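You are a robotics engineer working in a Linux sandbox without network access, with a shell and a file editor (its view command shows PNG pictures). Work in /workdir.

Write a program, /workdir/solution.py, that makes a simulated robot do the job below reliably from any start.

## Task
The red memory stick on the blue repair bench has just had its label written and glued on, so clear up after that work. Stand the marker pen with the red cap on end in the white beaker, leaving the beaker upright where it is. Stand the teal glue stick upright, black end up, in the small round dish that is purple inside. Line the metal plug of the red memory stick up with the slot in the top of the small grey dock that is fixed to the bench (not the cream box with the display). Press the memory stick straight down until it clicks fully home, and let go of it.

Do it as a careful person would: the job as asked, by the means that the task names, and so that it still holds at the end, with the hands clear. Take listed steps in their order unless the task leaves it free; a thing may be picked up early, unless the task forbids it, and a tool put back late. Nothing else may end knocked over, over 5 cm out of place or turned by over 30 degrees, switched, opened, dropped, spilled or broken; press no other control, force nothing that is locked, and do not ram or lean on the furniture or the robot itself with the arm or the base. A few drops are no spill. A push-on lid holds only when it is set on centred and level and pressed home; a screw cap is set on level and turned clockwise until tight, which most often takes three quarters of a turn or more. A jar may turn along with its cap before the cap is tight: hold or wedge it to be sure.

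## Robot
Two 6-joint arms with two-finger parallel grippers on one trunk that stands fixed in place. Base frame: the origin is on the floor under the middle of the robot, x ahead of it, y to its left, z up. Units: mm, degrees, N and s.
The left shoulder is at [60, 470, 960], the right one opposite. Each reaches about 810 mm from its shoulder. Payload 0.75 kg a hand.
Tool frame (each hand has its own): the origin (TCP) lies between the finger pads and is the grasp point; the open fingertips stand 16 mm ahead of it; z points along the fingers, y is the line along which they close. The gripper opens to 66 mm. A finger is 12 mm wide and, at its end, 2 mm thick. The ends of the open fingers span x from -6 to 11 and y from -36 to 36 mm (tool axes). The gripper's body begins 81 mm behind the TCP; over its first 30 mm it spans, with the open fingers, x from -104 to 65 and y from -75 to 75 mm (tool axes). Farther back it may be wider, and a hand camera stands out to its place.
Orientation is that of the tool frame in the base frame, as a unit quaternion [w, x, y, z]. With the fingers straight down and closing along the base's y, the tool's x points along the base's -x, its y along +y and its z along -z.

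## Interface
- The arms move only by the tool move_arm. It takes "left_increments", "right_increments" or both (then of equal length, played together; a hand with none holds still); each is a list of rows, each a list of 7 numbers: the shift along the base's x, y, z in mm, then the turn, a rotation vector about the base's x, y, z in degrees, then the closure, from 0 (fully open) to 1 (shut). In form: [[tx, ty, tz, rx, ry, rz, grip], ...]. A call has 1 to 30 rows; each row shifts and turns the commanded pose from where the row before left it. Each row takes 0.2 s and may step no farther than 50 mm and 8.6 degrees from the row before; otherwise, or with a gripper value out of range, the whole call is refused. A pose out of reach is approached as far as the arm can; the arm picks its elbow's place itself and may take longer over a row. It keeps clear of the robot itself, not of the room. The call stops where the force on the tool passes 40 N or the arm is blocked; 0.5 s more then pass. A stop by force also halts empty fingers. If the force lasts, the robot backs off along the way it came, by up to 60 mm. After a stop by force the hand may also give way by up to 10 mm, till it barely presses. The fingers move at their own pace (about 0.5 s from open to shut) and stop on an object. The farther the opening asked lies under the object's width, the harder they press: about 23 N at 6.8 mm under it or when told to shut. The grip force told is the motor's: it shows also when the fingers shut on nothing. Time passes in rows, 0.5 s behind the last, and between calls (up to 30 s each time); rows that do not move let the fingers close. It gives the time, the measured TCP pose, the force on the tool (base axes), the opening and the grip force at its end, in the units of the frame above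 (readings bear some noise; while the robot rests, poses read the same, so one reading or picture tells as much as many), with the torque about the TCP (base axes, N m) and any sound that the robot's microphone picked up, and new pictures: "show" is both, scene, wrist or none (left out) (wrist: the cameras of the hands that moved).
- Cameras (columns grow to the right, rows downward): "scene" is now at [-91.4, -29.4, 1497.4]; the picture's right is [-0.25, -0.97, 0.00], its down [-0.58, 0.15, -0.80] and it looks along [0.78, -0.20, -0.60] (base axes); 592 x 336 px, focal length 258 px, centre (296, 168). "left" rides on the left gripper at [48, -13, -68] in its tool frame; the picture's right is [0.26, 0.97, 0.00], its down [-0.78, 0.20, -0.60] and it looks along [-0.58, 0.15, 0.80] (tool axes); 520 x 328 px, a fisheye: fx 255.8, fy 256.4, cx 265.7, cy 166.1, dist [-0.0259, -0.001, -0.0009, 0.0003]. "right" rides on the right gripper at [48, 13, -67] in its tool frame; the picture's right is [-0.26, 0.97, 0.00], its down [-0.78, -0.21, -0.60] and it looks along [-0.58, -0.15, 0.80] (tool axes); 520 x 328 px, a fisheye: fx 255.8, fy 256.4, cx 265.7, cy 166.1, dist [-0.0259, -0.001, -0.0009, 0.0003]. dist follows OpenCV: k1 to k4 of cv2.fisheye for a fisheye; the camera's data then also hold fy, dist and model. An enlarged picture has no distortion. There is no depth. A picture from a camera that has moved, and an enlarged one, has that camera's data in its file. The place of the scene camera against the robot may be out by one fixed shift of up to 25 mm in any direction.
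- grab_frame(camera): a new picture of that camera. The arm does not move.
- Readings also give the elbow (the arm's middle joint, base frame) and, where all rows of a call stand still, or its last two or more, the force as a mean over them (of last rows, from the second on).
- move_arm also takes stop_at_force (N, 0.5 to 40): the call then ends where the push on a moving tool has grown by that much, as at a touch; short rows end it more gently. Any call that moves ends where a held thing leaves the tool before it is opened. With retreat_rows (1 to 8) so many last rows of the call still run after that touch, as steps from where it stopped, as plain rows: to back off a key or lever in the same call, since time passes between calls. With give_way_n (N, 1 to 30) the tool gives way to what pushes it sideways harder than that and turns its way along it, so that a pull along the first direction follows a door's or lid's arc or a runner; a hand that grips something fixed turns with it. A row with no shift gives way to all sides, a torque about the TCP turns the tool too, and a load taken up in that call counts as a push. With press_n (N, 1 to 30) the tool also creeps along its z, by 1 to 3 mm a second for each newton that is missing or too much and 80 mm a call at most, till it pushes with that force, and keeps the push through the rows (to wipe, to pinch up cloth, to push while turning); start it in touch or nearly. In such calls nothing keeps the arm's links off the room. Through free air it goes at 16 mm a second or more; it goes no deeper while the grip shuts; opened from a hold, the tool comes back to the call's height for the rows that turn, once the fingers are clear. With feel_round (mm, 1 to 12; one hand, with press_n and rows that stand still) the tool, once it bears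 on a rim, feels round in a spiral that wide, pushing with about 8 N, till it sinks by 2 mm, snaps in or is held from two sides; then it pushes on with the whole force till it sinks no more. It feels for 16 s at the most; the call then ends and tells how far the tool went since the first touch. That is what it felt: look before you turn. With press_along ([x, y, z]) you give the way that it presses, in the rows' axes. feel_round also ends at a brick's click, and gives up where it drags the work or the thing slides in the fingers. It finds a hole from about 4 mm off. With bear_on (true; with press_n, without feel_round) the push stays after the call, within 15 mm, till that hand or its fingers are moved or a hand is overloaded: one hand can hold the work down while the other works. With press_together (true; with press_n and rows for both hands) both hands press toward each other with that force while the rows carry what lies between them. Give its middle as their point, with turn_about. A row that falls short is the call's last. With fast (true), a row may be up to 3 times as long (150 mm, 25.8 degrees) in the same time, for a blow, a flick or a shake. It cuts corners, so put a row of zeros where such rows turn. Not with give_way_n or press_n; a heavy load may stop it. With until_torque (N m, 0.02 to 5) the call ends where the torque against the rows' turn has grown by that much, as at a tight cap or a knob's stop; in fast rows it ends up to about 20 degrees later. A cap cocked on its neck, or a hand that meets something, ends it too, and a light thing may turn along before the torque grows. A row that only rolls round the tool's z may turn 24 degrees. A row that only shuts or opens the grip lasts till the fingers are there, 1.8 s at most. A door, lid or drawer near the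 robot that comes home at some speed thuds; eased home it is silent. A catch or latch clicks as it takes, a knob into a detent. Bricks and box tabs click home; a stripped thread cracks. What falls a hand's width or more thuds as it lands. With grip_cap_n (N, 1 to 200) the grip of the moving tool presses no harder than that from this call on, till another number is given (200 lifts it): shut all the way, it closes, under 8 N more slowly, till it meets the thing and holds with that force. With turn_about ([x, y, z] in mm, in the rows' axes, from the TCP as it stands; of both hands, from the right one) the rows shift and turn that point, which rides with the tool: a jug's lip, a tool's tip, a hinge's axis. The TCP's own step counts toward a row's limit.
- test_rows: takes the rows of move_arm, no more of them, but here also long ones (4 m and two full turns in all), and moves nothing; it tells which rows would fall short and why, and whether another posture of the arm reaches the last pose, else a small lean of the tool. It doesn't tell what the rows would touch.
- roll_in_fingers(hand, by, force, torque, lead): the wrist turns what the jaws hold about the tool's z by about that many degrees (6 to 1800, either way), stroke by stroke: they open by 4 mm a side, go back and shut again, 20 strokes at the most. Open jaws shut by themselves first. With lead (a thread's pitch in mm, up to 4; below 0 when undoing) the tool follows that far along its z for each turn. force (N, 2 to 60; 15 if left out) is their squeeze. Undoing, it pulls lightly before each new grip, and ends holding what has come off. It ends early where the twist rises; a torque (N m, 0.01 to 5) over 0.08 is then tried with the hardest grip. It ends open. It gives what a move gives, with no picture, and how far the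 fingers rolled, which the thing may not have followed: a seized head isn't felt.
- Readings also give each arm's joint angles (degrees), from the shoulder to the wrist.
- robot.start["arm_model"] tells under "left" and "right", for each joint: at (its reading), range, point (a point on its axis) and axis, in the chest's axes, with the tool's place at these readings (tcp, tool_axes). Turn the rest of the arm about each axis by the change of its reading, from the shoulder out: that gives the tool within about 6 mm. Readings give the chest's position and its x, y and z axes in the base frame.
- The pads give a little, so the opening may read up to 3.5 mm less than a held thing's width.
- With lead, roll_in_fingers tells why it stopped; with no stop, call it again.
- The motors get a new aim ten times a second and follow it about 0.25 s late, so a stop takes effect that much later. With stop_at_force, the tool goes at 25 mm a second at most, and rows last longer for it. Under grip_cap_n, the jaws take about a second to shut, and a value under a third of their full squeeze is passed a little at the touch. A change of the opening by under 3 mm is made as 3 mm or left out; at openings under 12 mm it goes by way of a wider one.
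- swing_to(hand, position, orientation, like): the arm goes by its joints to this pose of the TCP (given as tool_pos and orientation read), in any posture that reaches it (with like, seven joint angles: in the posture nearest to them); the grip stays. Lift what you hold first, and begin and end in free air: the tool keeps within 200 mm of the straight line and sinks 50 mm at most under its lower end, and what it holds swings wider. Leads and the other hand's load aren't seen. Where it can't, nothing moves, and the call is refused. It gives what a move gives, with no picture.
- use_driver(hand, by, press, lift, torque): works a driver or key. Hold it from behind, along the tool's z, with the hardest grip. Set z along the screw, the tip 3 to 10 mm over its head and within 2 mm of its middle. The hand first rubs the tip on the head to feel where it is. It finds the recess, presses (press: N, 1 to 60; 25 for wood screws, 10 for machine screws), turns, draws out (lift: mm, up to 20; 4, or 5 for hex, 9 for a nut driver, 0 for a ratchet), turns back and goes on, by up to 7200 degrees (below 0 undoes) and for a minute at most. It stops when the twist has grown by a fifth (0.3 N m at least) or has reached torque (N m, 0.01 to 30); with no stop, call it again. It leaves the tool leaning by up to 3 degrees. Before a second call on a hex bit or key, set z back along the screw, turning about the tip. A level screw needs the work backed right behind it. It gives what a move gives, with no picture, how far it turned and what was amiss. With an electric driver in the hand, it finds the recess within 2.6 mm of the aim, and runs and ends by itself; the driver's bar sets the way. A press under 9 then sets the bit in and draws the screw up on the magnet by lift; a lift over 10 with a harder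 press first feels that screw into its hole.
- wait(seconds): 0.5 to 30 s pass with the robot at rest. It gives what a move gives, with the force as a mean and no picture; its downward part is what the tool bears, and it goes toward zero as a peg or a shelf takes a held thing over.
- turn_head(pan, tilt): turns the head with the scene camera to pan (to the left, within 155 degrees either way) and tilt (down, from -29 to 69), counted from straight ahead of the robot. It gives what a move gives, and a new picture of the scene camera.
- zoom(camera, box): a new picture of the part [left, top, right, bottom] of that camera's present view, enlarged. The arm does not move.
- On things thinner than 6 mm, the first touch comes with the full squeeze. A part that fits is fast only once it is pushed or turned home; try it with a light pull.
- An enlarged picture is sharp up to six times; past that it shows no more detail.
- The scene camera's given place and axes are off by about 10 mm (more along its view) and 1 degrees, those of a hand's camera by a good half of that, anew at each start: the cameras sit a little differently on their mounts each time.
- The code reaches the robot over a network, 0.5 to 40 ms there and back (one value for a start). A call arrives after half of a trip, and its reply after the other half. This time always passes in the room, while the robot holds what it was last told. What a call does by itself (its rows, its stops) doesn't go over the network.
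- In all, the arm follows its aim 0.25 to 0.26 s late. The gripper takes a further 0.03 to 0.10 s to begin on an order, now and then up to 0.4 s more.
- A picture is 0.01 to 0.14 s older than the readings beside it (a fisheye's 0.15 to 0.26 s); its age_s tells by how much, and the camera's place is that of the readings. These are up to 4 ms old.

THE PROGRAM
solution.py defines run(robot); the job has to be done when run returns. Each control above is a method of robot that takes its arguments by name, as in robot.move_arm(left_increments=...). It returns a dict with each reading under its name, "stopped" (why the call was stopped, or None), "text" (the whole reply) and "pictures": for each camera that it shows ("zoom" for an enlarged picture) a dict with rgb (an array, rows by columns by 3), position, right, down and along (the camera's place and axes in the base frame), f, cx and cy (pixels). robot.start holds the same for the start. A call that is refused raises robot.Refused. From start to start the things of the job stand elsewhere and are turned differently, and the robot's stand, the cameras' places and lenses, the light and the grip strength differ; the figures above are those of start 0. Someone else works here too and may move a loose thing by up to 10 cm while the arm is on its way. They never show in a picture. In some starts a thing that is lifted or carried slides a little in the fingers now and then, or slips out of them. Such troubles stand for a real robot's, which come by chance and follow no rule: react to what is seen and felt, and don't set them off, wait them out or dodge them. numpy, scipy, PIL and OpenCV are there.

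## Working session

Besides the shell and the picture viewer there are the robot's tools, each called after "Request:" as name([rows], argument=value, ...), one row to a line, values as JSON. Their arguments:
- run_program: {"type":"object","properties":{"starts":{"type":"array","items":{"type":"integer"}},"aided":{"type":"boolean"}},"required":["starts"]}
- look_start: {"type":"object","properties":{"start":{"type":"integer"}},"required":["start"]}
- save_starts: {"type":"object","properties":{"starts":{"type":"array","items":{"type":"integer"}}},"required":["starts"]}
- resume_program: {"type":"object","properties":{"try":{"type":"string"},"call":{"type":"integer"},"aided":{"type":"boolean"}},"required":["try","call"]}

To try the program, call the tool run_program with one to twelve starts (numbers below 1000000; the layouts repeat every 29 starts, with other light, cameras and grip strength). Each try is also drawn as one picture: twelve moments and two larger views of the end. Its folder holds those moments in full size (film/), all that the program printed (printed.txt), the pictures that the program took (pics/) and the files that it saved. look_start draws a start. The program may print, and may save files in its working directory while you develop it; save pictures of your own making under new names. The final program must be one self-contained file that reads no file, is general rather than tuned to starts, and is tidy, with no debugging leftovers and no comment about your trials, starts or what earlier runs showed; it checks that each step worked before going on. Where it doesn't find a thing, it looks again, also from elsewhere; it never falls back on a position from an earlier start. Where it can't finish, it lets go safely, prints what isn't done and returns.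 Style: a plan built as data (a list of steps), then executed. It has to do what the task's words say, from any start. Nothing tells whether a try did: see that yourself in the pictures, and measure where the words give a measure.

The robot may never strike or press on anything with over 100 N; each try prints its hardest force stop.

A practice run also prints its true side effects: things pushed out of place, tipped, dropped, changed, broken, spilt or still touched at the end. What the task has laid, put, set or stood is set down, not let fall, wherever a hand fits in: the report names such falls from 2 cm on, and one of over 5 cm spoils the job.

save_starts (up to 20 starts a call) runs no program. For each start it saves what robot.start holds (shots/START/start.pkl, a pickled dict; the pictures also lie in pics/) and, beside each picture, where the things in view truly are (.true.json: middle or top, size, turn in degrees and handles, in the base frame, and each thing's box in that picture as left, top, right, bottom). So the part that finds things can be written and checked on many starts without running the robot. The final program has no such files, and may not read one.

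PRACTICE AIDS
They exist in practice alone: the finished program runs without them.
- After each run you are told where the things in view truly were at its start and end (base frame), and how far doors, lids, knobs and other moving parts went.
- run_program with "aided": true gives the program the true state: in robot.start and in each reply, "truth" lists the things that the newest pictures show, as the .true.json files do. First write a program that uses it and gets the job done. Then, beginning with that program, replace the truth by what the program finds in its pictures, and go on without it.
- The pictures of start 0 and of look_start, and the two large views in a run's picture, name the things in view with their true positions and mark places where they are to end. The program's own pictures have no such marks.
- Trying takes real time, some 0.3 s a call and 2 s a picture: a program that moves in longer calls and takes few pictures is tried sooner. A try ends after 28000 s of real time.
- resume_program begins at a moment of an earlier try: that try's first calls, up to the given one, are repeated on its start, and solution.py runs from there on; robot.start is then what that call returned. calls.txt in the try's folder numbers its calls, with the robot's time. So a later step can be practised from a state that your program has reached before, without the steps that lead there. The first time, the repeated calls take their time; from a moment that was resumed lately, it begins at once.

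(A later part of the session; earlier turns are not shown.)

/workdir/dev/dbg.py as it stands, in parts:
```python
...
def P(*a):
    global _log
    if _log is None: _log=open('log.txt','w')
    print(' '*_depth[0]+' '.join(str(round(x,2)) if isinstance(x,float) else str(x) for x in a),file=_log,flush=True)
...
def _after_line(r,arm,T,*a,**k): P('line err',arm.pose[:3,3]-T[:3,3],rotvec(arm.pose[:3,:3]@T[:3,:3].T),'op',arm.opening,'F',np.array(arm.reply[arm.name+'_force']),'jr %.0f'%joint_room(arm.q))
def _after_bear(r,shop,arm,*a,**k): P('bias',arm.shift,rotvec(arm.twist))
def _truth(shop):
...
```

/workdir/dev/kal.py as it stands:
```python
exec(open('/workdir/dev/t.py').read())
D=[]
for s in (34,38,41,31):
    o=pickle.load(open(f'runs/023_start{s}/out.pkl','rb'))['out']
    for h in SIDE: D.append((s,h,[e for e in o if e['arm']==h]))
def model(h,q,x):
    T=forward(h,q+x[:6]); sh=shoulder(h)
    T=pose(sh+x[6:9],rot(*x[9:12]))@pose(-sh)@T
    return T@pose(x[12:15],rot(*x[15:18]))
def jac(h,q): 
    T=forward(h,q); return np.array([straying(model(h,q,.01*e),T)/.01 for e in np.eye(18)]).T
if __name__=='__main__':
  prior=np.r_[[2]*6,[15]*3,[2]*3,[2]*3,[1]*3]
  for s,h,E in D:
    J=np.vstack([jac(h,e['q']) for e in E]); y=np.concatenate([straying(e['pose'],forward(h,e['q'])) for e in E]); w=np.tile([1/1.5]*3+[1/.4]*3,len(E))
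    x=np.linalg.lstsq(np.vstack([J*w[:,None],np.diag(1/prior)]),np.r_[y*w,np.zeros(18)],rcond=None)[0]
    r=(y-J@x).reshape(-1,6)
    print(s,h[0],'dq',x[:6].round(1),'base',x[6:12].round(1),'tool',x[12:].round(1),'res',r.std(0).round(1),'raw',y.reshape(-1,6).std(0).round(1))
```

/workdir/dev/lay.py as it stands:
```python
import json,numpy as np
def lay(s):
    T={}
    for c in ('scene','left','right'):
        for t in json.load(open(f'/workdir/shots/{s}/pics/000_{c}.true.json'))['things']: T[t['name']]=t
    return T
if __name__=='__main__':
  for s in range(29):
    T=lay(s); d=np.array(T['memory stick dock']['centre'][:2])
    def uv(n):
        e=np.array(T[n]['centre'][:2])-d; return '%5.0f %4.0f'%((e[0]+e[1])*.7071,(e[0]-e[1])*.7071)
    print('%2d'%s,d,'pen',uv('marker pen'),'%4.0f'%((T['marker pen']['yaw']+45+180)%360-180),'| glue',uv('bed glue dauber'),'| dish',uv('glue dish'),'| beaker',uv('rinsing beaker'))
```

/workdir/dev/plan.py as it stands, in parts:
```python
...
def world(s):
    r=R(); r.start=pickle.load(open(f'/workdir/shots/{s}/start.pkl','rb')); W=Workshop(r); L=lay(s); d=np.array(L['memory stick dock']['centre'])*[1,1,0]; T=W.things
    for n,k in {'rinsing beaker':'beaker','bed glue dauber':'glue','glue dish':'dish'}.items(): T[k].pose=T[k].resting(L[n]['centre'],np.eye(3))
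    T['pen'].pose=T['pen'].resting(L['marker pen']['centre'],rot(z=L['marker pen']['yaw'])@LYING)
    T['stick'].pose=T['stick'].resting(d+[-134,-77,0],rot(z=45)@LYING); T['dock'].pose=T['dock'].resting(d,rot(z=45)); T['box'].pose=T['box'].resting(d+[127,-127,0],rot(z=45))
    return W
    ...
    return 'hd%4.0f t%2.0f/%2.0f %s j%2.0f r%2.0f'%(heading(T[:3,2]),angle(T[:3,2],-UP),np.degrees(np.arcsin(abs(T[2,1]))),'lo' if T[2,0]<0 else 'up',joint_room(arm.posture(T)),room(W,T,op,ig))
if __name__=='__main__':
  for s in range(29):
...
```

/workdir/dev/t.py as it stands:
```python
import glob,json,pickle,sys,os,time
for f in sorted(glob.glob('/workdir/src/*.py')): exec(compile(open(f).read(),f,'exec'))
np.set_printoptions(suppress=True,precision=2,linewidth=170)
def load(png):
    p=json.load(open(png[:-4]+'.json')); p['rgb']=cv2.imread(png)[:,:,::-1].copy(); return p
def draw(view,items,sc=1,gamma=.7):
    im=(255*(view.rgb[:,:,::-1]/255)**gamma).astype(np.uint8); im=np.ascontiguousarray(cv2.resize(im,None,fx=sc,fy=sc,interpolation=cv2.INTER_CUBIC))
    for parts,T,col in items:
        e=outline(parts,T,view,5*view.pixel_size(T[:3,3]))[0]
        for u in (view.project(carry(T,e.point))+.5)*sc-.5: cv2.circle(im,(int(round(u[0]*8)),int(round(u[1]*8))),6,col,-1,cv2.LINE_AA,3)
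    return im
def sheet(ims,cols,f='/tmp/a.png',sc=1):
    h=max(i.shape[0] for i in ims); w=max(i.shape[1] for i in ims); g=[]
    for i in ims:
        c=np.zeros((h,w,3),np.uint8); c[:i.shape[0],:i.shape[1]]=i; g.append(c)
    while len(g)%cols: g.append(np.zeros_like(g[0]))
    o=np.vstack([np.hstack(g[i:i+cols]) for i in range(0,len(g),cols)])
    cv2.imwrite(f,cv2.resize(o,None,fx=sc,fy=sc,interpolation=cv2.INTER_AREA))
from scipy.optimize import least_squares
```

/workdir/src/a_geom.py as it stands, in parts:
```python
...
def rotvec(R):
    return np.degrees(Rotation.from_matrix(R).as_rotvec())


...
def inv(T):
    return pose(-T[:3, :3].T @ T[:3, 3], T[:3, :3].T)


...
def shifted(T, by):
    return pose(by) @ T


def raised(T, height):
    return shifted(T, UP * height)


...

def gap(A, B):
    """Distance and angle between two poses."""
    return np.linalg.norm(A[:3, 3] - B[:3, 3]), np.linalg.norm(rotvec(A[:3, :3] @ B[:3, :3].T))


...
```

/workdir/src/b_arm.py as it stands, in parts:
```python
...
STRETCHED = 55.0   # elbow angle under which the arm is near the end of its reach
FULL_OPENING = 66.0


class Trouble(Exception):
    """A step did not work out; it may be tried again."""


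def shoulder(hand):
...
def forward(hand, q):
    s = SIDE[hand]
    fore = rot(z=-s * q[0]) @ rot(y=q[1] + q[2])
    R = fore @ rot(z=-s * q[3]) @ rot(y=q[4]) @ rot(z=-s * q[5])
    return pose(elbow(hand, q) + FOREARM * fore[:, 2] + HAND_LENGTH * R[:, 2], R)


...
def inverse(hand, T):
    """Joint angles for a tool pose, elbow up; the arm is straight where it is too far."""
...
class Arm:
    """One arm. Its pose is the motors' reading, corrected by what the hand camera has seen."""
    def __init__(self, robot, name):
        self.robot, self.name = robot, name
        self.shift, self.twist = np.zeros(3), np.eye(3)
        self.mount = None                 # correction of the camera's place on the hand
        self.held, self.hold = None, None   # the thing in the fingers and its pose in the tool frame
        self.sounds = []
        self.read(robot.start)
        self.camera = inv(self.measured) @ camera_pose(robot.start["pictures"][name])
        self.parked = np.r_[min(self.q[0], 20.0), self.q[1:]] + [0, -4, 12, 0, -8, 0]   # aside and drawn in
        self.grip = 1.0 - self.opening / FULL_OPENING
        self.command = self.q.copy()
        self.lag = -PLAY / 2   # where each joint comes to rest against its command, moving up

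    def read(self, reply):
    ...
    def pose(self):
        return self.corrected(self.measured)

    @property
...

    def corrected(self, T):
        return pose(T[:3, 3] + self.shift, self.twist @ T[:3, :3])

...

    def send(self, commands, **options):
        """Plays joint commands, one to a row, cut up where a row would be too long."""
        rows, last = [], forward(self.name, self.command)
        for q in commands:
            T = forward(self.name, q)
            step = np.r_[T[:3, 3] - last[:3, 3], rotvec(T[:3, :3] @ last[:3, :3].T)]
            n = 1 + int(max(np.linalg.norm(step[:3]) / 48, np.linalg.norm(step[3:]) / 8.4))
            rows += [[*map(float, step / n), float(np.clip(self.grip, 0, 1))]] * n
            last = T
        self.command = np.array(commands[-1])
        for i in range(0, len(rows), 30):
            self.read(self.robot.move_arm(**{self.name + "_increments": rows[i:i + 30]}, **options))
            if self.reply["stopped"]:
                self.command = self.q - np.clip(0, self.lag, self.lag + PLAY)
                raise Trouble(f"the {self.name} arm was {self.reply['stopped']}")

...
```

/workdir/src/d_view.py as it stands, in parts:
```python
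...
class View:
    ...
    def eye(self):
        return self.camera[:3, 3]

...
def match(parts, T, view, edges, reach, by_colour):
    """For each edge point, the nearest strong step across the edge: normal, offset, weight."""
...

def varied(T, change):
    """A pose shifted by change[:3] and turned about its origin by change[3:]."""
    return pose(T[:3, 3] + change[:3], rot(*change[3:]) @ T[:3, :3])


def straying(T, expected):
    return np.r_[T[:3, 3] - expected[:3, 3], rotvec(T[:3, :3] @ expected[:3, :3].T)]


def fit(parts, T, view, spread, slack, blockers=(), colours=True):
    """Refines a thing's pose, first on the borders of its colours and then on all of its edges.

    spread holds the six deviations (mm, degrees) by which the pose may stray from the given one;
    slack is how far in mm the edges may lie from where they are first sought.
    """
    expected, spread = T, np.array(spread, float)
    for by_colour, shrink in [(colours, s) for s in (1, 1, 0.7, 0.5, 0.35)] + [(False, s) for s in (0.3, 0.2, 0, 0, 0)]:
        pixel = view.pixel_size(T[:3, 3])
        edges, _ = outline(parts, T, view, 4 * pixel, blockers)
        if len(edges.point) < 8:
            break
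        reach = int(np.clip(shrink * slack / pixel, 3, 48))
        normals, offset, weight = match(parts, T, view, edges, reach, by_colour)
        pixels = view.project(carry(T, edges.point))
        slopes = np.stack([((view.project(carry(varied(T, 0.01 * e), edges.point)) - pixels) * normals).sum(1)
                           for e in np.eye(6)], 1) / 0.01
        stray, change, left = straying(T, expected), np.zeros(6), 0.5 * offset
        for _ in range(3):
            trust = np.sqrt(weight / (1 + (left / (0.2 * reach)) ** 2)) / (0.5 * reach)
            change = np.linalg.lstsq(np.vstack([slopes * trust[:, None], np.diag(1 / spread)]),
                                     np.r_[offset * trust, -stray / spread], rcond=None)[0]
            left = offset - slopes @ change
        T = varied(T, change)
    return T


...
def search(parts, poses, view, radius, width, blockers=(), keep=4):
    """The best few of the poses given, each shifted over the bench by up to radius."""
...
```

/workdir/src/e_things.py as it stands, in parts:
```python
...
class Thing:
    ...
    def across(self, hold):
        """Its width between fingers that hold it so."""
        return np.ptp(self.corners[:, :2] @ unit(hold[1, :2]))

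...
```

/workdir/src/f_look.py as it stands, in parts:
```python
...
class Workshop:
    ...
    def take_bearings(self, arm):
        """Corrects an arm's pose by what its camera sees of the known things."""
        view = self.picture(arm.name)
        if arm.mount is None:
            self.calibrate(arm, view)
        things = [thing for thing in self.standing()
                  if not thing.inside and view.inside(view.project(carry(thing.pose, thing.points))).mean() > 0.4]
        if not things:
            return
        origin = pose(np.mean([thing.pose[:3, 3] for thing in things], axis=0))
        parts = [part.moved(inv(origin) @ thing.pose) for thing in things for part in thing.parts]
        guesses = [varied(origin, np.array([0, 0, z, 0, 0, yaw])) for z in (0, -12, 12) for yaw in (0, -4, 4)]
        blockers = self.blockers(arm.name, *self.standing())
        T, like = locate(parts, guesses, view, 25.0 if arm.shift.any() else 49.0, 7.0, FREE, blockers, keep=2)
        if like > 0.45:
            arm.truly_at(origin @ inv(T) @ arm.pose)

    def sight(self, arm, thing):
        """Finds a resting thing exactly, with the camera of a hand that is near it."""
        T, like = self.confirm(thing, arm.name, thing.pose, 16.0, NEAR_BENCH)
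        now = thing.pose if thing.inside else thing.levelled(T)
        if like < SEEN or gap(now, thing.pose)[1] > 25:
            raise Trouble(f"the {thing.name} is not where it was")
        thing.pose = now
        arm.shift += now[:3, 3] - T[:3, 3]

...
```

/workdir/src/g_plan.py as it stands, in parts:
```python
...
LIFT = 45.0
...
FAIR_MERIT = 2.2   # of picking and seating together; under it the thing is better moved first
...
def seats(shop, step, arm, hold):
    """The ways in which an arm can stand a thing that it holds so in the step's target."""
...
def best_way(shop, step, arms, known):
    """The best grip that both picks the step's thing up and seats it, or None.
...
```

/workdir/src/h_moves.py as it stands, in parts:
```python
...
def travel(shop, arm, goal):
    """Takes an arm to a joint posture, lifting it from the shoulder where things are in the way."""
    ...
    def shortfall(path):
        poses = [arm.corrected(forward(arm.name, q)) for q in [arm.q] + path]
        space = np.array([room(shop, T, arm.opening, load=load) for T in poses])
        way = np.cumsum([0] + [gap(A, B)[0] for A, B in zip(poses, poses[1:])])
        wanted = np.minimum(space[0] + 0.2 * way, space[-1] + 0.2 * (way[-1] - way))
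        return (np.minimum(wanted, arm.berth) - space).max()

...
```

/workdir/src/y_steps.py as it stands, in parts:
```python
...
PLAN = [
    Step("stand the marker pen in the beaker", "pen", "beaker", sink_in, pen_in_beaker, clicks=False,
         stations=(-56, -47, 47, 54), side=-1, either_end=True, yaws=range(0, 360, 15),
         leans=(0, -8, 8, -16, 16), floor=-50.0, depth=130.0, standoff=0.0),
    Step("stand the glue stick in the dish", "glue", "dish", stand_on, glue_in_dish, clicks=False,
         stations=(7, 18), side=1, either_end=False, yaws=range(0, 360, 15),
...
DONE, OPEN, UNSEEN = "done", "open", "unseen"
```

```bash
cd /workdir; python3 - <<'E'
p='src/b_arm.py'; s=open(p).read()
s=s.replace("""FULL_OPENING = 66.0
""","""FULL_OPENING = 66.0
PADS = pose((3.0, 0.0, 0.0))   # the middle of the fingertips, against the tool frame of the readings
# Deviations of what may be wrong with a reading: the six joints' zeros, then a shift and a turn
# of the whole. The first line holds before the hand camera has been used, the second from look to look.
FIRST_DOUBT = np.array([1.2, 0.5, 0.5, 2.2, 2.2, 2.2, 15, 15, 4, 0.3, 0.3, 0.3])
NEW_DOUBT = np.array([0, 0, 0, 0, 0, 0, 1.5, 1.5, 1.5, 0.6, 0.6, 0.6])
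""")
s=s.replace("""        self.shift, self.twist = np.zeros(3), np.eye(3)
""","""        self.errors, self.doubt = np.zeros(12), np.diag(FIRST_DOUBT ** 2)
""")
s=s.replace("""        return self.corrected(self.measured)
""","""        return self.corrected(self.q)
""")
old=s[s.index("    def corrected(self, T):"):s.index("    def send(self")]
s=s.replace(old,'''    def corrected(self, q, errors=None):
        """The true pose of the tool where the joints read so."""
        errors = self.errors if errors is None else errors
        return varied(forward(self.name, q + errors[:6]) @ PADS, errors[6:])

    def posture(self, T):
        return inverse(self.name, varied(T, -self.errors[6:]) @ inv(PADS)) - self.errors[:6]

    def truly_at(self, T):
        """Takes in where the tool is seen to be, by a Kalman step on the errors of the readings."""
        self.doubt += np.diag(NEW_DOUBT ** 2)
        slopes = np.array([straying(self.corrected(self.q, self.errors + 0.01 * e), self.pose)
                           for e in np.eye(12)]).T / 0.01
        gain = self.doubt @ slopes.T @ np.linalg.inv(slopes @ self.doubt @ slopes.T)
        for _ in range(3):
            self.errors += gain @ straying(T, self.pose)
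        self.doubt -= gain @ slopes @ self.doubt

''')
open(p,'w').write(s)
p='src/d_view.py'; s=open(p).read()
old=s[s.index("def varied(T"):s.index("def fit(parts")]
s=s.replace(old,""); open(p,'w').write(s)
p='src/a_geom.py'; s=open(p).read()
s=s.replace("def gap(A, B):",old+"def gap(A, B):"); open(p,'w').write(s)
p='src/f_look.py'; s=open(p).read()
s=s.replace("25.0 if arm.shift.any() else 49.0","25.0 if arm.errors.any() else 49.0").replace("arm.shift += now[:3, 3] - T[:3, 3]","arm.truly_at(shifted(arm.pose, now[:3, 3] - T[:3, 3]))")
open(p,'w').write(s)
p='src/h_moves.py'; s=open(p).read()
s=s.replace("arm.corrected(forward(arm.name, q))","arm.corrected(q)"); open(p,'w').write(s)
p='dev/dbg.py'; s=open(p).read()
s=s.replace("P('bias',arm.shift,rotvec(arm.twist))","P('bias',arm.errors)"); open(p,'w').write(s)
E
grep -n "shift\b\|twist" src/*.py
cat > dev/kal2.py <<'E'
exec(open('/workdir/dev/kal.py').read().split('def model')[0])
class R: pass
r=R(); r.start=pickle.load(open('/workdir/shots/0/start.pkl','rb'))
for s,h,E in D:
    old=[];new=[];seq=[]
    for a in E:
        arm=Arm(r,h); arm.q=a['q']; arm.truly_at(a['pose']); assert max(gap(arm.pose,a['pose']))<.02
        d=straying(a['pose'],a['measured'])
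        for b in E:
            if b is not a: old.append(gap(varied(b['measured'],d),b['pose'])); new.append(gap(arm.corrected(b['q']),b['pose']))
    arm=Arm(r,h)
    for a in E: arm.q=a['q']; seq.append(gap(arm.pose,a['pose'])); arm.truly_at(a['pose'])
    assert np.abs(arm.posture(arm.pose)-arm.q).max()<1e-6
    print(s,h,'old',np.mean(old,0),np.max(old,0),'new',np.mean(new,0),np.max(new,0),np.array(seq)[:,0].round(1),arm.errors.round(1))
E
python3 dev/kal2.py
```

```text
src/b_arm.py:12:# Deviations of what may be wrong with a reading: the six joints' zeros, then a shift and a turn
src/d_view.py:97:    """How well the thing's colours end at its outline, from 0 to 1, for each shift of its pose.
34 left old [8.29 2.64] [16.54  6.93] new [4.8  1.67] [12.66  4.48] [25.5  4.2  3.   1.2  1.8  2.   2.9  2.8  3.3  0.2  1.4] [ -0.9   0.2  -0.4   1.1  -3.7  -1.9 -31.1  -7.4   0.   -0.2  -0.3   0.8]
34 right old [5.04 1.17] [9.52 2.76] new [2.08 0.73] [5.23 1.74] [14.3  0.6  0.9  0.7  0.8  3.9  3.1  2.3  2.2  1.   0.3] [ 1.  -0.  -0.  -1.3 -0.2 -2.8 -7.6 -8.9  0.8  0.2  0.5  0.1]
38 left old [12.98  2.04] [23.03  3.99] new [2.16 1.01] [5.14 2.22] [12.8  2.3  1.2  2.1  1.2  0.8  1.1  1.   2.3  0.7  1.5] [-0.8 -0.  -0.1  3.7  1.   0.8 -3.2 -5.7  0.7 -0.7  0.5  0.4]
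38 right old [7.04 1.37] [14.14  3.37] new [1.66 0.38] [5.99 1.27] [12.5  1.2  1.8  0.7  1.4  1.2  0.7  1.   1.3  1.9  1.4] [ 1.2  0.2  0.1 -3.8  0.3 -5.2 -7.5 -8.3  1.5 -0.3  0.   0.3]
41 left old [5.11 1.59] [9.29 2.96] new [1.71 0.81] [6.19 1.98] [9.5 1.2 0.7 0.6 1.3 1.7 1.9 1.3 1.7 1.3 0.4] [-0.1  0.1 -0.1 -0.3  1.7 -1.1  8.1 -5.7  0.6 -0.1  0.8  0.6]
41 right old [6.35 1.37] [17.06  3.63] new [2.23 0.87] [6.92 2.22] [12.   3.   1.9  1.1  0.9  2.5  1.1  1.7  1.3  0.9  0.7] [-0.7  0.1 -0.7  1.8 -1.  -0.6 -4.9 -6.3 -0.4  0.5 -0.1 -0.3]
31 left old [6.37 1.59] [11.76  3.59] new [2.55 0.99] [7.45 2.04] [16.6  1.4  1.4  2.4  2.6  1.8  0.6  2.2  0.8  0.4  1.4] [ 0.2 -0.3  0.3  1.8  1.2 -0.2 23.5 -0.6 -0.7  0.   0.9  0.5]
31 right old [6.11 1.81] [10.71  3.52] new [2.1  0.97] [5.01 2.05] [9.8 0.5 2.1 1.4 1.6 0.6 3.3 1.6 1.2 0.9 1.7] [ 0.5  0.2  0.5 -3.1 -0.9  1.1  5.4 -2.3  1.2 -0.8 -0.2  0.2]
```

```bash
cd /workdir; sed -i 's/arm.truly_at(shifted(arm.pose, now\[:3, 3\] - T\[:3, 3\]))/arm.errors[6:9] += now[:3, 3] - T[:3, 3]/' src/f_look.py; python3 dev/lay.py
```

```text
 0 [552. 127.] pen  -187   93    6 | glue   -93  -45 | dish  -101   78 | beaker  -180  312
 1 [516. 163.] pen  -102   47  -35 | glue   -61  -54 | dish    10   82 | beaker  -158  314
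 2 [552. 127.] pen  -173   53   14 | glue   -52  -69 | dish   -62   82 | beaker  -167  272
 3 [552. 127.] pen  -192   69  171 | glue    39  -43 | dish   -16   66 | beaker  -179  260
 4 [552. 127.] pen  -222   66 -180 | glue   -75  -41 | dish   -66   50 | beaker  -156  293
 5 [587. 163.] pen  -192   99    9 | glue    21  -54 | dish  -106   17 | beaker  -173  305
 6 [552. 198.] pen  -151   51  176 | glue   -65  -65 | dish   -61   57 | beaker  -194  333
 7 [587. 163.] pen  -200   50    8 | glue    15  -74 | dish  -119   38 | beaker  -182  338
 8 [622. 127.] pen  -180  117  -78 | glue    35  -59 | dish  -112   26 | beaker  -193  237
 9 [552. 127.] pen  -208   65 -174 | glue  -115   28 | dish   -45   72 | beaker  -158  223
10 [587. 163.] pen  -180   90 -180 | glue   -64  -81 | dish   -93   40 | beaker  -170  243
11 [587.  92.] pen  -206   53   21 | glue   -57  -82 | dish   -74   53 | beaker  -162  261
12 [552. 127.] pen  -196  105   28 | glue    23  -75 | dish    14   76 | beaker  -170  346
13 [552. 127.] pen  -178   65 -161 | glue   -94  -18 | dish     1   70 | beaker  -170  288
14 [552. 127.] pen  -180   90 -180 | glue    17  -49 | dish  -101   29 | beaker  -176  276
15 [552. 127.] pen  -205   57  178 | glue   -76  -30 | dish   -81   46 | beaker  -163  303
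16 [552. 127.] pen  -183  169  140 | glue   -96  -55 | dish  -110   45 | beaker  -181  335
17 [552. 127.] pen  -164   65   -2 | glue    -6   40 | dish  -100   42 | beaker  -162  322
18 [552. 127.] pen  -203   81   18 | glue   -58  -33 | dish   -32   78 | beaker  -182  272
19 [552. 127.] pen  -211  144  -13 | glue   -71  -74 | dish   -74   15 | beaker  -174  294
20 [552. 127.] pen  -197  165  177 | glue     7  -55 | dish   -58   55 | beaker  -159  347
21 [587. 163.] pen  -167   86  -12 | glue   -36  -36 | dish   -47   79 | beaker  -178  277
22 [410. 269.] pen  -187   74  151 | glue  -165  -83 | dish    15   64 | beaker  -176  293
23 [552. 127.] pen  -163   84 -157 | glue   -21  -35 | dish   -54   78 | beaker  -168  294
24 [552. 127.] pen  -187   97   -6 | glue   -75  -37 | dish     3   85 | beaker  -170  243
25 [552. 127.] pen  -193   66   33 | glue   -15  -62 | dish     9   54 | beaker  -170  301
26 [587.  92.] pen  -164  148  -60 | glue   -44  -30 | dish   -64   54 | beaker  -182  276
27 [552. 198.] pen  -182   65    9 | glue   -81  -64 | dish  -101   78 | beaker  -174  256
28 [552. 127.] pen  -183   54  -11 | glue   -70  -77 | dish   -15   64 | beaker  -168  331
```

View /workdir/runs/022_start38/film.png

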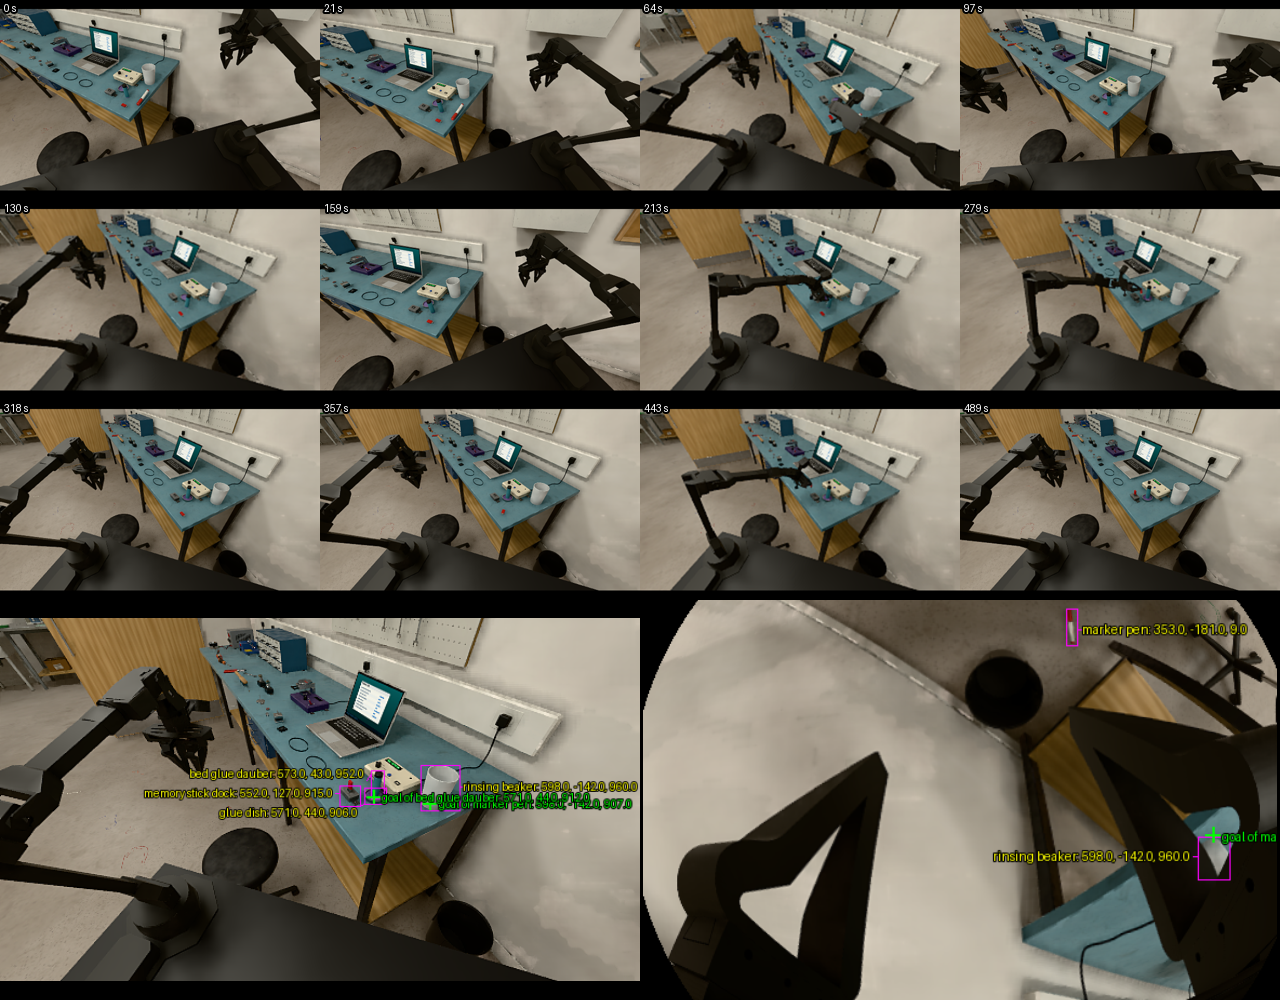

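```bash
cd /workdir; cat > dev/route.py <<'E'
exec(open('/workdir/dev/plan.py').read().split("if __name__")[0])
def edge(W,p):
    e=(p-W.things['dock'].pose[:3,3]); u=(e[...,0]+e[...,1])*.7071; v=(e[...,0]-e[...,1])*.7071
    return np.minimum(u+235,v+110)
if __name__=='__main__':
  for s in map(int,sys.argv[1:]) if sys.argv[1:] else range(29):
    W=world(s); out=[]
    for st in PLAN:
        th=W.things[st.thing]; tg=W.things[st.into]; g=best_way(W,st,W.arms.values(),{})
        if g is None or g.merit<FAIR_MERIT: out.append('-'.ljust(50))
        else:
            arm=g.arm; arm.mount=np.eye(4); se=max(seats(W,st,g.arm,g.hold),key=lambda x:x.merit)
            arm.q=arm.posture(raised(th.pose@inv(g.hold),LIFT)); arm.held,arm.hold,arm.opening=th,g.hold,th.across(g.hold)
            got=[]; arm.follow=lambda path,*a,**k:got.extend(path)
            t=time.time()
            travel(W,arm,arm.posture(raised(tg.pose@se.entry@inv(g.hold),8)))
            P_=np.array([(arm.corrected(q)@g.hold)[:3,3] for q in [arm.q]+got]); e=edge(W,P_); k=np.linspace(0,len(e)-1,6).astype(int)
            out.append('n%2d min%4.0f zmax%4.0f '%(len(e),e.min(),P_[:,2].max()-900)+' '.join('%3.0f'%x for x in e[k])+' %.1fs'%(time.time()-t)); arm.held=None
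        th.pose=tg.pose@pose((0,0,st.floor+th.length/2))
    print('%2d'%s,' | '.join(out),flush=True)
E
time python3 dev/route.py
```

```text
 0 n46 min  43 zmax 259  48 101 128 116  79  55 0.1s | n13 min  65 zmax  94  65  77 102 134 133 134 0.1s | n35 min  70 zmax  94  70  76  83 106 105  80 0.0s
 1 n23 min  77 zmax 280 133 121  98 101  93  77 0.1s | n16 min  56 zmax 133  56  82 119 151 180 192 0.0s | n41 min  41 zmax 122  70  49  45  87 119  80 0.0s
 2 n25 min  31 zmax 259  62  52  38  51  59  68 0.2s | n21 min  41 zmax 136  41  63  96 133 165 173 0.0s | n35 min  70 zmax  94  70  76  83 106 105  80 0.0s
 3 n24 min  13 zmax 258  43  34  24  44  63  77 0.2s | n15 min  67 zmax 181  67  76 105 136 165 176 0.1s | n35 min  70 zmax  94  70  76  83 106 105  80 0.0s
 4 n47 min  13 zmax 260  13  75 116 120  98  79 0.1s | n12 min  69 zmax  96  69  81 104 124 143 160 0.0s | n38 min  63 zmax 102  70  66  66 104 107  80 0.0s
 5 n46 min  43 zmax 263  43  92 119 111  81  62 0.1s | n10 min  56 zmax 132  56  56  82 105 123 127 0.0s | -                                                 
 6 -                                                  | n12 min  45 zmax  97  45  60  88 116 142 167 0.0s | n34 min  70 zmax  82  70  77  90 100  99  80 0.0s
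 7 n24 min  21 zmax 263  35  26  38  49  51  53 0.2s | n12 min  36 zmax 133  36  52  83 111 134 116 0.0s | n31 min  70 zmax  78  70  82  95 103  99  80 0.0s
 8 n38 min  10 zmax 259  55  55  51  34  18  21 0.2s | n11 min  51 zmax 136  51  65  91 113 122 123 0.0s | -                                                 
 9 n23 min  -2 zmax 238  27  18   5  36  59  77 0.1s | n 7 min 120 zmax  94 120 120 136 153 171 182 0.0s | n35 min  70 zmax  94  70  76  83 106 105  80 0.0s
10 -                                                  | n13 min  29 zmax  97  29  43  69 107 129 142 0.0s | n30 min  70 zmax  72  70  75  83  90  90  81 0.1s
11 n25 min  -1 zmax 260  29  20  10  35  57  73 0.2s | n15 min  28 zmax  94  28  40  77 112 144 161 0.0s | n33 min  70 zmax  81  70  76  85  94  95  81 0.0s
12 n42 min  39 zmax 261  39  87 115 112  87  65 0.1s | n22 min  32 zmax 137  35  46  77 112 152 186 0.1s | n35 min  70 zmax  94  70  76  83 106 105  80 0.0s
13 n49 min  44 zmax 215  57  67 106 112  92  65 0.2s | n11 min  92 zmax  94  92 105 128 150 171 180 0.0s | n35 min  70 zmax  94  70  76  83 106 105  80 0.0s
14 n45 min  47 zmax 258  55  97 127 120  84  59 0.1s | n10 min  61 zmax 133  61  61  89 115 134 134 0.0s | -                                                 
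15 n18 min  18 zmax 260  30  26  27  52  60  72 0.1s | n10 min  80 zmax  95  80  80 104 127 147 154 0.0s | n32 min  70 zmax  82  70  81  95 104 102  80 0.0s
16 n17 min  42 zmax 260  52  47  48  48  47  54 0.1s | n12 min  55 zmax  96  55  68  92 115 129 125 0.0s | n32 min  70 zmax  82  70  81  95 104 102  80 0.0s
17 n17 min  61 zmax 261  71  66  74  76  70  73 0.1s | n 7 min 135 zmax  94 150 150 151 152 153 135 0.0s | n31 min  70 zmax  74  70  76  85  91  90  81 0.0s
18 n24 min   3 zmax 239  32  23  11  26  43  53 0.1s | n20 min  77 zmax 136  77  87 112 140 170 188 0.0s | n35 min  70 zmax  94  70  76  83 106 105  80 0.0s
19 n23 min  -6 zmax 259  24  15   1  30  47  61 0.2s | n10 min  36 zmax  95  36  36  64  90 114 125 0.0s | -                                                 
20 n23 min   6 zmax 262  38  28  14  45  62  76 0.2s | n13 min  55 zmax 135  55  69  96 132 152 165 0.0s | n35 min  70 zmax  94  70  76  83 106 105  80 0.0s
21 -                                                  | n14 min  74 zmax 137  74  87 123 146 176 188 0.0s | n34 min  70 zmax  86  70  79  93 104 103  80 0.0s
22 n19 min  47 zmax 256  48  49  59  65  68  77 0.1s | n14 min  27 zmax 102  27  43  89 117 154 174 0.0s | n39 min  66 zmax  89  70  68  72 103 105  80 0.0s
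23 n48 min  58 zmax 215  72  79 111 115  95  67 0.2s | n14 min  75 zmax 136  75  87 120 143 175 181 0.0s | n35 min  70 zmax  94  70  76  83 106 105  80 0.0s
24 n19 min  35 zmax 259  48  43  46  61  74  86 0.1s | n14 min  73 zmax 137  73  87 126 150 182 195 0.0s | n35 min  70 zmax  94  70  76  83 106 105  80 0.0s
25 n25 min  12 zmax 259  42  32  20  37  52  65 0.2s | n15 min  48 zmax 135  48  61  96 127 153 164 0.0s | n35 min  70 zmax  94  70  76  83 106 105  80 0.0s
26 n21 min  41 zmax 259  71  67  66  60  49  53 0.1s | n12 min  80 zmax 138  80  90 110 130 151 164 0.0s | n33 min  70 zmax  81  70  76  85  94  95  81 0.0s
27 -                                                  | n14 min  46 zmax  99  46  61 103 130 139 134 0.0s | n39 min  54 zmax 106  70  60  59  91 116  80 0.0s
28 n46 min  52 zmax 261  52 103 121  99  68  67 0.1s | n24 min  33 zmax 181  33  49  83 114 151 174 0.1s | n35 min  70 zmax  94  70  76  83 106 105  80 0.0s
real	3m5.256s
user	2m58.101s
sys	0m0.187s
```

```bash
cd /workdir; grep -B16 -A22 -m1 "TEXT stopped" runs/020_start38/log.txt | cut -c1-190; for d in runs/019* runs/02[02]*; do grep -A1 "inspect_hold" $d/log.txt | grep locate | sed 's/[][]/ /g' | awk -v d=$(basename $d) '{m=sqrt($8^2+$9^2+$10^2); a=sqrt($11^2+$12^2+$13^2); if(m>4||a>6) printf "%s %s %s%s like %s  %.0fmm %.0fdeg\n", d,$2,$3,$4,$6,m,a}'; done
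```

```text
    locate v033 teal 3 like 0.0 d [0. 0. 0.] [0. 0. 0.]
    locate v034 teal 3 like 0.45 d [11.2  4.6 -0. ] [-0.   0.   8.1]
    locate v035 teal 3 like 0.49 d [11.8  7.7  0. ] [  0.1   0.1 179.8]
    locate v036 teal 3 like 0.44 d [-0.2 -0.7 -0. ] [ 0.1 -0.1  0.2]
    locate v037 teal 3 like 0.43 d [-9.7 -0.8 -0. ] [ -0.    0.1 -10. ]
    locate v038 teal 3 like 0.36 d [1.9 2.  0. ] [-0.  0.  3.]
    locate v039 teal 3 like 0.43 d [6.9 3.5 0. ] [ 0.  -0.   2.3]
   UNSEEN (array([481.7,  15. , 949. ]), [0.0, 0.0, 1.0]) (array([490.,  26., 949.]), 139.0, 0)
   cpu 5.05
  sight right marker pen #62
    locate v040 red 3 like 0.86 d [ 1.6 -1.4 -1.7] [ 0.4 -0.5  0.1]
 best_way pen #63
  -> grip(right m3.37 op34 at[ 0.   7.7 57.6] z[0.0, -0.91, -0.42] x[-0.0, -0.42, 0.91])
  cpu 3.93
 pick grip(right m3.37 op34 at[ 0.   7.7 57.6] z[0.0, -0.91, -0.42] x[-0.0, -0.42, 0.91]) marker pen #63
  travel right #64
   TEXT stopped in row 5 (right hand): the force on the tool passed its limit at 40 N (the readings are from after the stop); the commanded pose is now the measured one
   TROUBLE the right arm was stopped: stopped in row 5 (right hand): the force on the tool passed its limit at 40 N (the readings are from after the stop); the commanded pose is now the meas
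clear_hands #65
 travel right #65
  q [ -0.8 -22.6 100.8   1.3 102.6   0.3] err [-0.7  0.7 -1.9  1.2  1.7  0.2] op 34.0
review #66
 find beaker scene #66
   locate v041 white 1 like 0.99 d [-0.2  0.1 -0.2] [-0.1 -0.4 -0.9]
  found (array([ 587.6, -153.2,  960. ]), [0.0, 0.0, 1.0]) (array([ 598., -142.,  960.]), -34.0, 0)
 find marker pen scene #68
   locate v042 red 3 like 0.92 d [-1.7  1.5 -0.1] [ 0.4  0.5 -0.1]
  found (array([440.5, -78. , 909.1]), [-0.78, 0.63, 0.0]) (array([451., -66., 909.]), 141.0, 0)
 find dish scene #69
   locate v043 purple 2 like 0.97 d [ 0.1  0.  -0. ] [-0.   0.   0.7]
  found (array([562.3,  32.1, 906. ]), [0.0, 0.0, 1.0]) (array([571.,  44., 906.]), 37.0, 0)
  locate v044 teal 3 like 0.06 d [ 1.9 -0.9  0. ] [ 0.1 -0.   0.2]
 find glue stick scene #71
   locate v045 teal 3 like 0.85 d [-0.1  0.  -0.2] [-0.1 -1.   4.6]
  found (array([481.7,  15. , 949. ]), [0.0, 0.0, 1.0]) (array([490.,  26., 949.]), 139.0, 0)
 find dock scene #72
   locate v046 grey 2 like 0.79 d [ 0.1  0.  -0. ] [ 0.   0.  -0.1]
  found (array([543.1, 115.6, 915. ]), [0.0, 0.0, 1.0]) (array([552., 127., 915.]), -135.0, 0)
  locate v047 red 2 like 0.05 d [1.9 1.3 0.3] [ 0.4 -0.   0. ]
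020_start38 v106 red3 like 0.6  20mm 16deg
020_start38 v107 red3 like 0.72  17mm 15deg
020_start38 v132 teal3 like 0.78  15mm 6deg
020_start38 v148 teal3 like 0.8  6mm 1deg
020_start42 v023 red3 like 0.87  24mm 20deg
020_start42 v161 teal3 like 0.73  9mm 6deg
020_start46 v189 red2 like 0.93  3mm 8deg
020_start50 v040 red3 like 0.79  20mm 17deg
020_start50 v041 red3 like 0.8  26mm 24deg
020_start50 v042 red3 like 0.81  26mm 25deg
022_start39 v045 teal3 like 0.72  4mm 3deg
022_start39 v061 red2 like 0.92  1mm 8deg
022_start41 v015 red3 like 0.78  4mm 4deg
022_start41 v067 red2 like 0.87  4mm 2deg
```

```bash
cd /workdir; grep -B22 -A30 -m1 "TEXT stopped.*left the tool" runs/020_start38/log.txt | cut -c1-190; grep -B14 -A6 "v106 \|v132 " runs/020_start38/log.txt | cut -c1-170
```

```text
  -> grip(right m3.17 op34 at[ 2.3  9.2 60.7] z[-0.2, -0.79, -0.57] x[-0.14, -0.56, 0.82])
  cpu 5.07
 pick grip(right m3.17 op34 at[ 2.3  9.2 60.7] z[-0.2, -0.79, -0.57] x[-0.14, -0.56, 0.82]) marker pen #136
  travel right #137
   q [ 65.7  36.2  64.3 -34.6  78.7 123.3] err [ 0.2 -0.  -0.3 -0.4  0.3  0.5] op 34.0
  sight right marker pen #138
    locate v083 red 3 like 0.83 d [-0.5  0.4  1.5] [-0.1  0.3 -0.5]
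   line err [ 0.1 -0.5 -2.3] [ 0.1  0.2 -0. ] op 34.0 F [-5.2 -7.1  2.9] jr 28
   line err [-0.1  0.1 -0.2] [-0.2  0.1  0. ] op 34.0 F [-10.1 -23.2  -2.9] jr 28
  sight right marker pen #141
    locate v084 red 3 like 0.77 d [-0.3  0.6  0.7] [-0.  -0.  -0.2]
   line err [0.2 0.1 1.8] [ 0.4 -0.   0.2] op 34.0 F [0.2 3.7 6.9] jr 28
   line err [-1.1  0.2  1.9] [-0. -0.  0.] op 22.0 F [-12.  -21.9   1.7] jr 27
   line err [-0.6  0.4  1.9] [ 0.1 -0.2  0.2] op 22.4 F [-0.9  8.4 12. ] jr 27
   line err [  2.5  -2.  -13.4] [-1.1  0.5 -0.4] op 19.2 F [ -1.1  -2.9 -10.3] jr 28
  inspect_hold right #148
    locate v085 red 3 like 0.64 d [ 0.9 -1.4  2.8] [-1.1  2.7  0.5]
   hold: tool at [ 1.  11.  62.4] z [-0.18, -0.77, -0.61] op 19.2 est [444.3 -84.  938.1] true (array([453., -71., 938.]), 141.0, 5)
 bring_over pen right #149
  best_seat pen right #149
   -> m1.71 tool z [0.75, 0.23, -0.61] x [0.59, 0.18, 0.79]
  travel right #149
   TEXT stopped in row 5 (right hand): the held thing left the tool; the commanded pose is now the measured one
   TROUBLE the right arm was stopped: stopped in row 5 (right hand): the held thing left the tool; the commanded pose is now the measured one
clear_hands #150
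 travel right #150
  q [ -1.9 -22.1  99.8   1.5 103.3  -0.7] err [-1.8  1.2 -2.8  1.4  2.4 -0.9] op 0.0
review #151
 find beaker scene #151
   locate v086 white 1 like 0.99 d [ 0.2 -0.1 -0.2] [-0.1 -0.4  0.2]
  found (array([ 587.6, -153.3,  960. ]), [0.0, 0.0, 1.0]) (array([ 598., -142.,  960.]), -34.0, 0)
 find marker pen scene #153
   locate v087 red 3 like 0.94 d [-6.  24.6 -0.2] [0.4 0.6 7.4]
  found (array([435.5, -56.2, 909.1]), [-0.85, 0.53, 0.0]) (array([446., -45., 908.]), 148.0, 36)
 find dish scene #154
   locate v088 purple 2 like 0.97 d [-0. -0. -0.] [-0.  0. -0.]
  found (array([562.3,  32.1, 906. ]), [0.0, 0.0, 1.0]) (array([571.,  44., 906.]), 37.0, 0)
  locate v089 teal 3 like 0.06 d [3.6 0.7 0. ] [-0.   0.   0.7]
 find glue stick scene #156
   locate v090 teal 3 like 0.84 d [-0.1  0.1 -0.2] [-0.1 -0.9 -4.5]
  found (array([481.6,  15. , 949. ]), [0.0, 0.0, 1.0]) (array([490.,  26., 949.]), 139.0, 0)
 find dock scene #157
   locate v091 grey 2 like 0.78 d [-0. -0. -0.] [0. 0. 0.]
  found (array([543.1, 115.6, 915. ]), [0.0, 0.0, 1.0]) (array([552., 127., 915.]), -135.0, 0)
  locate v092 red 2 like 0.05 d [1.4 0.7 0.2] [-0.2 -0.1 -0.1]
 find memory stick scene #159
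   locate v093 red 2 like 0.84 d [ 0.   0.1 -0. ] [-0.  0. -0.]
  found (array([409.2,  39.1, 904.5]), [0.71, 0.7, 0.0]) (array([418.,  50., 904.]), 135.0, 90)
 clear_hands #160
 STATES ['open', 'open', 'open']
carry_out pen #160
 best_way pen #161
  -> grip(right m3.08 op34 at[-0.   5.9 59.9] z[-0.0, -0.71, -0.71] x[-0.0, -0.71, 0.71])
 pick grip(right m3.12 op34 at[-0.   5.9 59.9] z[0.0, -0.71, -0.71] x[-0.0, -0.71, 0.71]) marker pen #175
  travel right #176
   q [ 69.3  51.7  39.  -40.3  97.2 105.9] err [ 0.  -0.6  0.2 -0.1 -0.1  0.2] op 34.0
  sight right marker pen #177
    locate v104 red 3 like 0.83 d [-0.1 -0.4 -1.2] [ 0.3  0.2 -0.2]
   line err [ 0.2 -0.9 -3.2] [-0.4 -0.1 -0.1] op 34.0 F [2.5 8.1 5.7] jr 14
   line err [ 0.7 -1.1 -2.9] [-0.3  0.  -0.1] op 34.0 F [ -4.9 -10.1  -6.8] jr 14
  sight right marker pen #180
    locate v105 red 3 like 0.69 d [-1.5 -0.1  0.5] [-0.   0.3 -0.4]
   line err [-0.5  1.9  1.2] [ 0.  -0.   0.3] op 34.0 F [11.1 28.4  1.6] jr 14
   line err [-1.1  0.7  1.1] [ 0.   0.3 -0.1] op 22.0 F [12.5 32.7  3.2] jr 14
   line err [-1.   0.7  1.1] [0.1 0.3 0. ] op 22.0 F [11.4 31.7  4.1] jr 14
   line err [  1.6  -3.  -10.9] [-0.7  0.1 -0.3] op 17.6 F [-1.1 -2.3 -9.6] jr 15
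  inspect_hold right #187
    locate v106 red 3 like 0.6 d [10.9 -1.2 17.3] [-0.3 16.4 -0. ]
   hold: tool at [-1.6  8.2 70.1] z [0.0, -0.48, -0.88] op 17.6 est [439.7 -65.2 923.6] true (array([446., -50., 943.]), 147.0, 44)
 bring_over pen right #188
  best_seat pen right #188
   -> m1.30 tool z [0.68, 0.19, -0.71] x [0.69, 0.18, 0.7]
  travel right #188
   q [  38.2   19.3   51.1  -18.2   69.1 -148.6] err [ 0.1  3.8 -7.9 -1.1  5.4 -0.7] op 16.4
--
  -> grip(left m3.94 op42 at[-2.   2.  24.1] z[0.41, -0.41, -0.82] x[-0.58, 0.58, -0.57])
 pick grip(left m3.94 op42 at[-2.   2.  24.1] z[0.41, -0.41, -0.82] x[-0.58, 0.58, -0.57]) glue stick #228
  travel left #229
   q [47.9 25.3 72.5 -5.2 45.8  1.4] err [ 0.1  0.3 -0.2  0.4  0.2  0. ] op 42.0
  sight left glue stick #230
    locate v130 teal 3 like 0.86 d [-1.5 -1.5  2.1] [-0.5 -0.6 -2.4]
   line err [0.3 1.4 0. ] [0.4 0.  0.1] op 42.0 F [-13.3  16.6  -1.7] jr 36
  sight left glue stick #232
    locate v131 teal 3 like 0.85 d [-0.  -0.4  0.6] [-0.5 -0.6  2.1]
   line err [ 0.2  0.1 -0.1] [-0.1 -0.5 -0.1] op 42.0 F [-14.3  16.5  -1.3] jr 34
   line err [-1.  -0.9  0.8] [-0.   0.2 -0.1] op 30.0 F [-15.8  18.   -3.7] jr 35
   line err [ 0.8 -0.3  1.6] [-0.4  0.1 -0. ] op 30.0 F [ 10.6 -14.2   2.8] jr 35
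   line err [  1.3  -0.4 -10. ] [0.8 0.6 0. ] op 23.6 F [-1.5  0.8 -9.8] jr 35
  inspect_hold left #239
    locate v132 teal 3 like 0.78 d [ 8.2 -0.1 12.1] [ 0.6 -6.1 -0.4]
   hold: tool at [ 1.2 -1.7 40.3] z [0.35, -0.34, -0.87] op 23.6 est [482.4  12.8 969.3] true (array([491.,  26., 970.]), 136.0, 5)
 bring_over glue left #240
  best_seat glue left #240
   TROUBLE the glue stick cannot be brought to its place as it is held
clear_hands #240
 inspect_hold left #240
```

```bash
cd /workdir; grep -n "find dish" -A3 runs/022_start31/log.txt | grep "found\|UNSEEN" | cut -c1-150; grep -n "watch" -A6 runs/022_start31/log.txt | cut -c1-150 | head -40; grep -n "^carry_out" runs/022_start31/log.txt
for d in runs/019* runs/02[02]*; do python3 - $d <<'E'
import re,sys
L=open(sys.argv[1]+'/log.txt').read().split('\n'); last={}; cur=None; out=[]
for i,l in enumerate(L):
    m=re.match(r' *find (.*?)( scene| left| right)? #',l)
    if m: cur=m.group(1)
    m=re.search(r'(found|UNSEEN).*\(array\(\[ *([-\d.]+), *([-\d.]+), *([-\d.]+)\]\), [-\d.]+, \d+\)$',l)
    if m and cur in('dish','beaker'):
        p=tuple(float(m.group(k)) for k in (2,3))
        if cur in last and abs(p[0]-last[cur][0])+abs(p[1]-last[cur][1])>4: out.append((cur,i,last[cur],p))
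        last[cur]=p
if out: print(sys.argv[1],out)
E
done
```

```text
16-  found (array([576.8,  15.9, 906. ]), [0.0, 0.0, 1.0]) (array([566.,  25., 906.]), 116.0, 0)
91-  found (array([576.8,  15.9, 906. ]), [0.0, 0.0, 1.0]) (array([566.,  25., 906.]), 116.0, 0)
169-  found (array([576.9,  15.9, 906. ]), [0.0, 0.0, 1.0]) (array([566.,  25., 906.]), 116.0, 0)
268-  found (array([576.8,  15.9, 906. ]), [0.0, 0.0, 1.0]) (array([566.,  25., 906.]), 116.0, 0)
74:  watch right beaker #36
75-   sight right beaker #36
76-     locate v016 white 1 like 0.96 d [5.4 5.1 7.2] [ 0.3 -0.6  1. ]
77-  line err [-0.5 -1.5  0.3] [ 0.  -0.3  0. ] op 15.6 F [-19.2  -6.7  -9.1] jr 21
78-  line err [-0.4 -5.5 -0.1] [-0.4  0.1 -0.9] op 15.6 F [2.8 0.6 5.8] jr 24
79-  line err [ 1.5 -1.8 -2. ] [-0.1  0.1 -0.1] op 15.6 F [-18.8  -5.6  -2.9] jr 24
80- let_go right #40
--
147:  watch left dish #72
148-   sight left dish #72
149-     locate v031 purple 2 like 0.97 d [-0.1  4.6  9.3] [ 0.7 -0.5 -2.6]
150-  line err [-0.2  0.2 -3. ] [ 0.1  0.2 -0. ] op 24.5 F [ 19.6 -17.6   3.2] jr 29
151-  line err [ 0.1 -0.5  1.3] [-0.  -0.  -0.2] op 24.5 F [ 13.1 -14.5   1.8] jr 29
152- lower left #75
153-   line err [2.2 0.6 1.9] [-0.2 -0.1  0.1] op 24.5 F [ 5.2 -5.8  6.8] jr 26
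28:carry_out pen #16
105:carry_out glue #51
180:carry_out stick #88
runs/020_start42 [('beaker', 111, (635.0, -197.0), (625.0, -210.0))]
runs/020_start50 [('beaker', 194, (657.0, -159.0), (653.0, -162.0))]
```

```bash
cd /workdir; grep -c "is not where it was" runs/019*/log.txt runs/02[02]*/log.txt | grep -v ":0"; grep -B12 -A25 -m1 "is not where it was" runs/020_start42/log.txt | cut -c1-170 | head -60; for d in runs/019* runs/02[02]*; do grep -A1 "sight " $d/log.txt | grep locate | sed 's/[][]/ /g' | awk -v d=$(basename $d) '{m=sqrt($8^2+$9^2); if(m>14||$6<0.6) printf "%s %s %s%s like %s  %.0fmm\n", d,$2,$3,$4,$6,m}'; done
```

```text
runs/019_start35/log.txt:5
019_start30 v023 white1 like 0.96  14mm
019_start35 v068 red2 like 0.01  1mm
019_start35 v074 red2 like 0.76  28mm
019_start35 v075 red2 like 0.61  18mm
019_start35 v076 red2 like 0.12  4mm
019_start35 v083 red2 like 0.41  25mm
019_start35 v089 red2 like 0.39  22mm
019_start35 v095 red2 like 0.42  25mm
019_start43 v015 white1 like 0.97  18mm
020_start33 v022 white1 like 0.95  34mm
020_start38 v108 white1 like 0.93  14mm
020_start40 v016 white1 like 0.95  17mm
022_start34 v056 red2 like 0.95  22mm
022_start34 v074 red2 like 0.97  16mm
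022_start34 v092 red2 like 0.95  21mm
022_start34 v128 red2 like 0.96  16mm
022_start34 v146 red2 like 0.96  21mm
022_start41 v016 white1 like 0.98  15mm
022_start44 v036 white1 like 0.98  18mm
```

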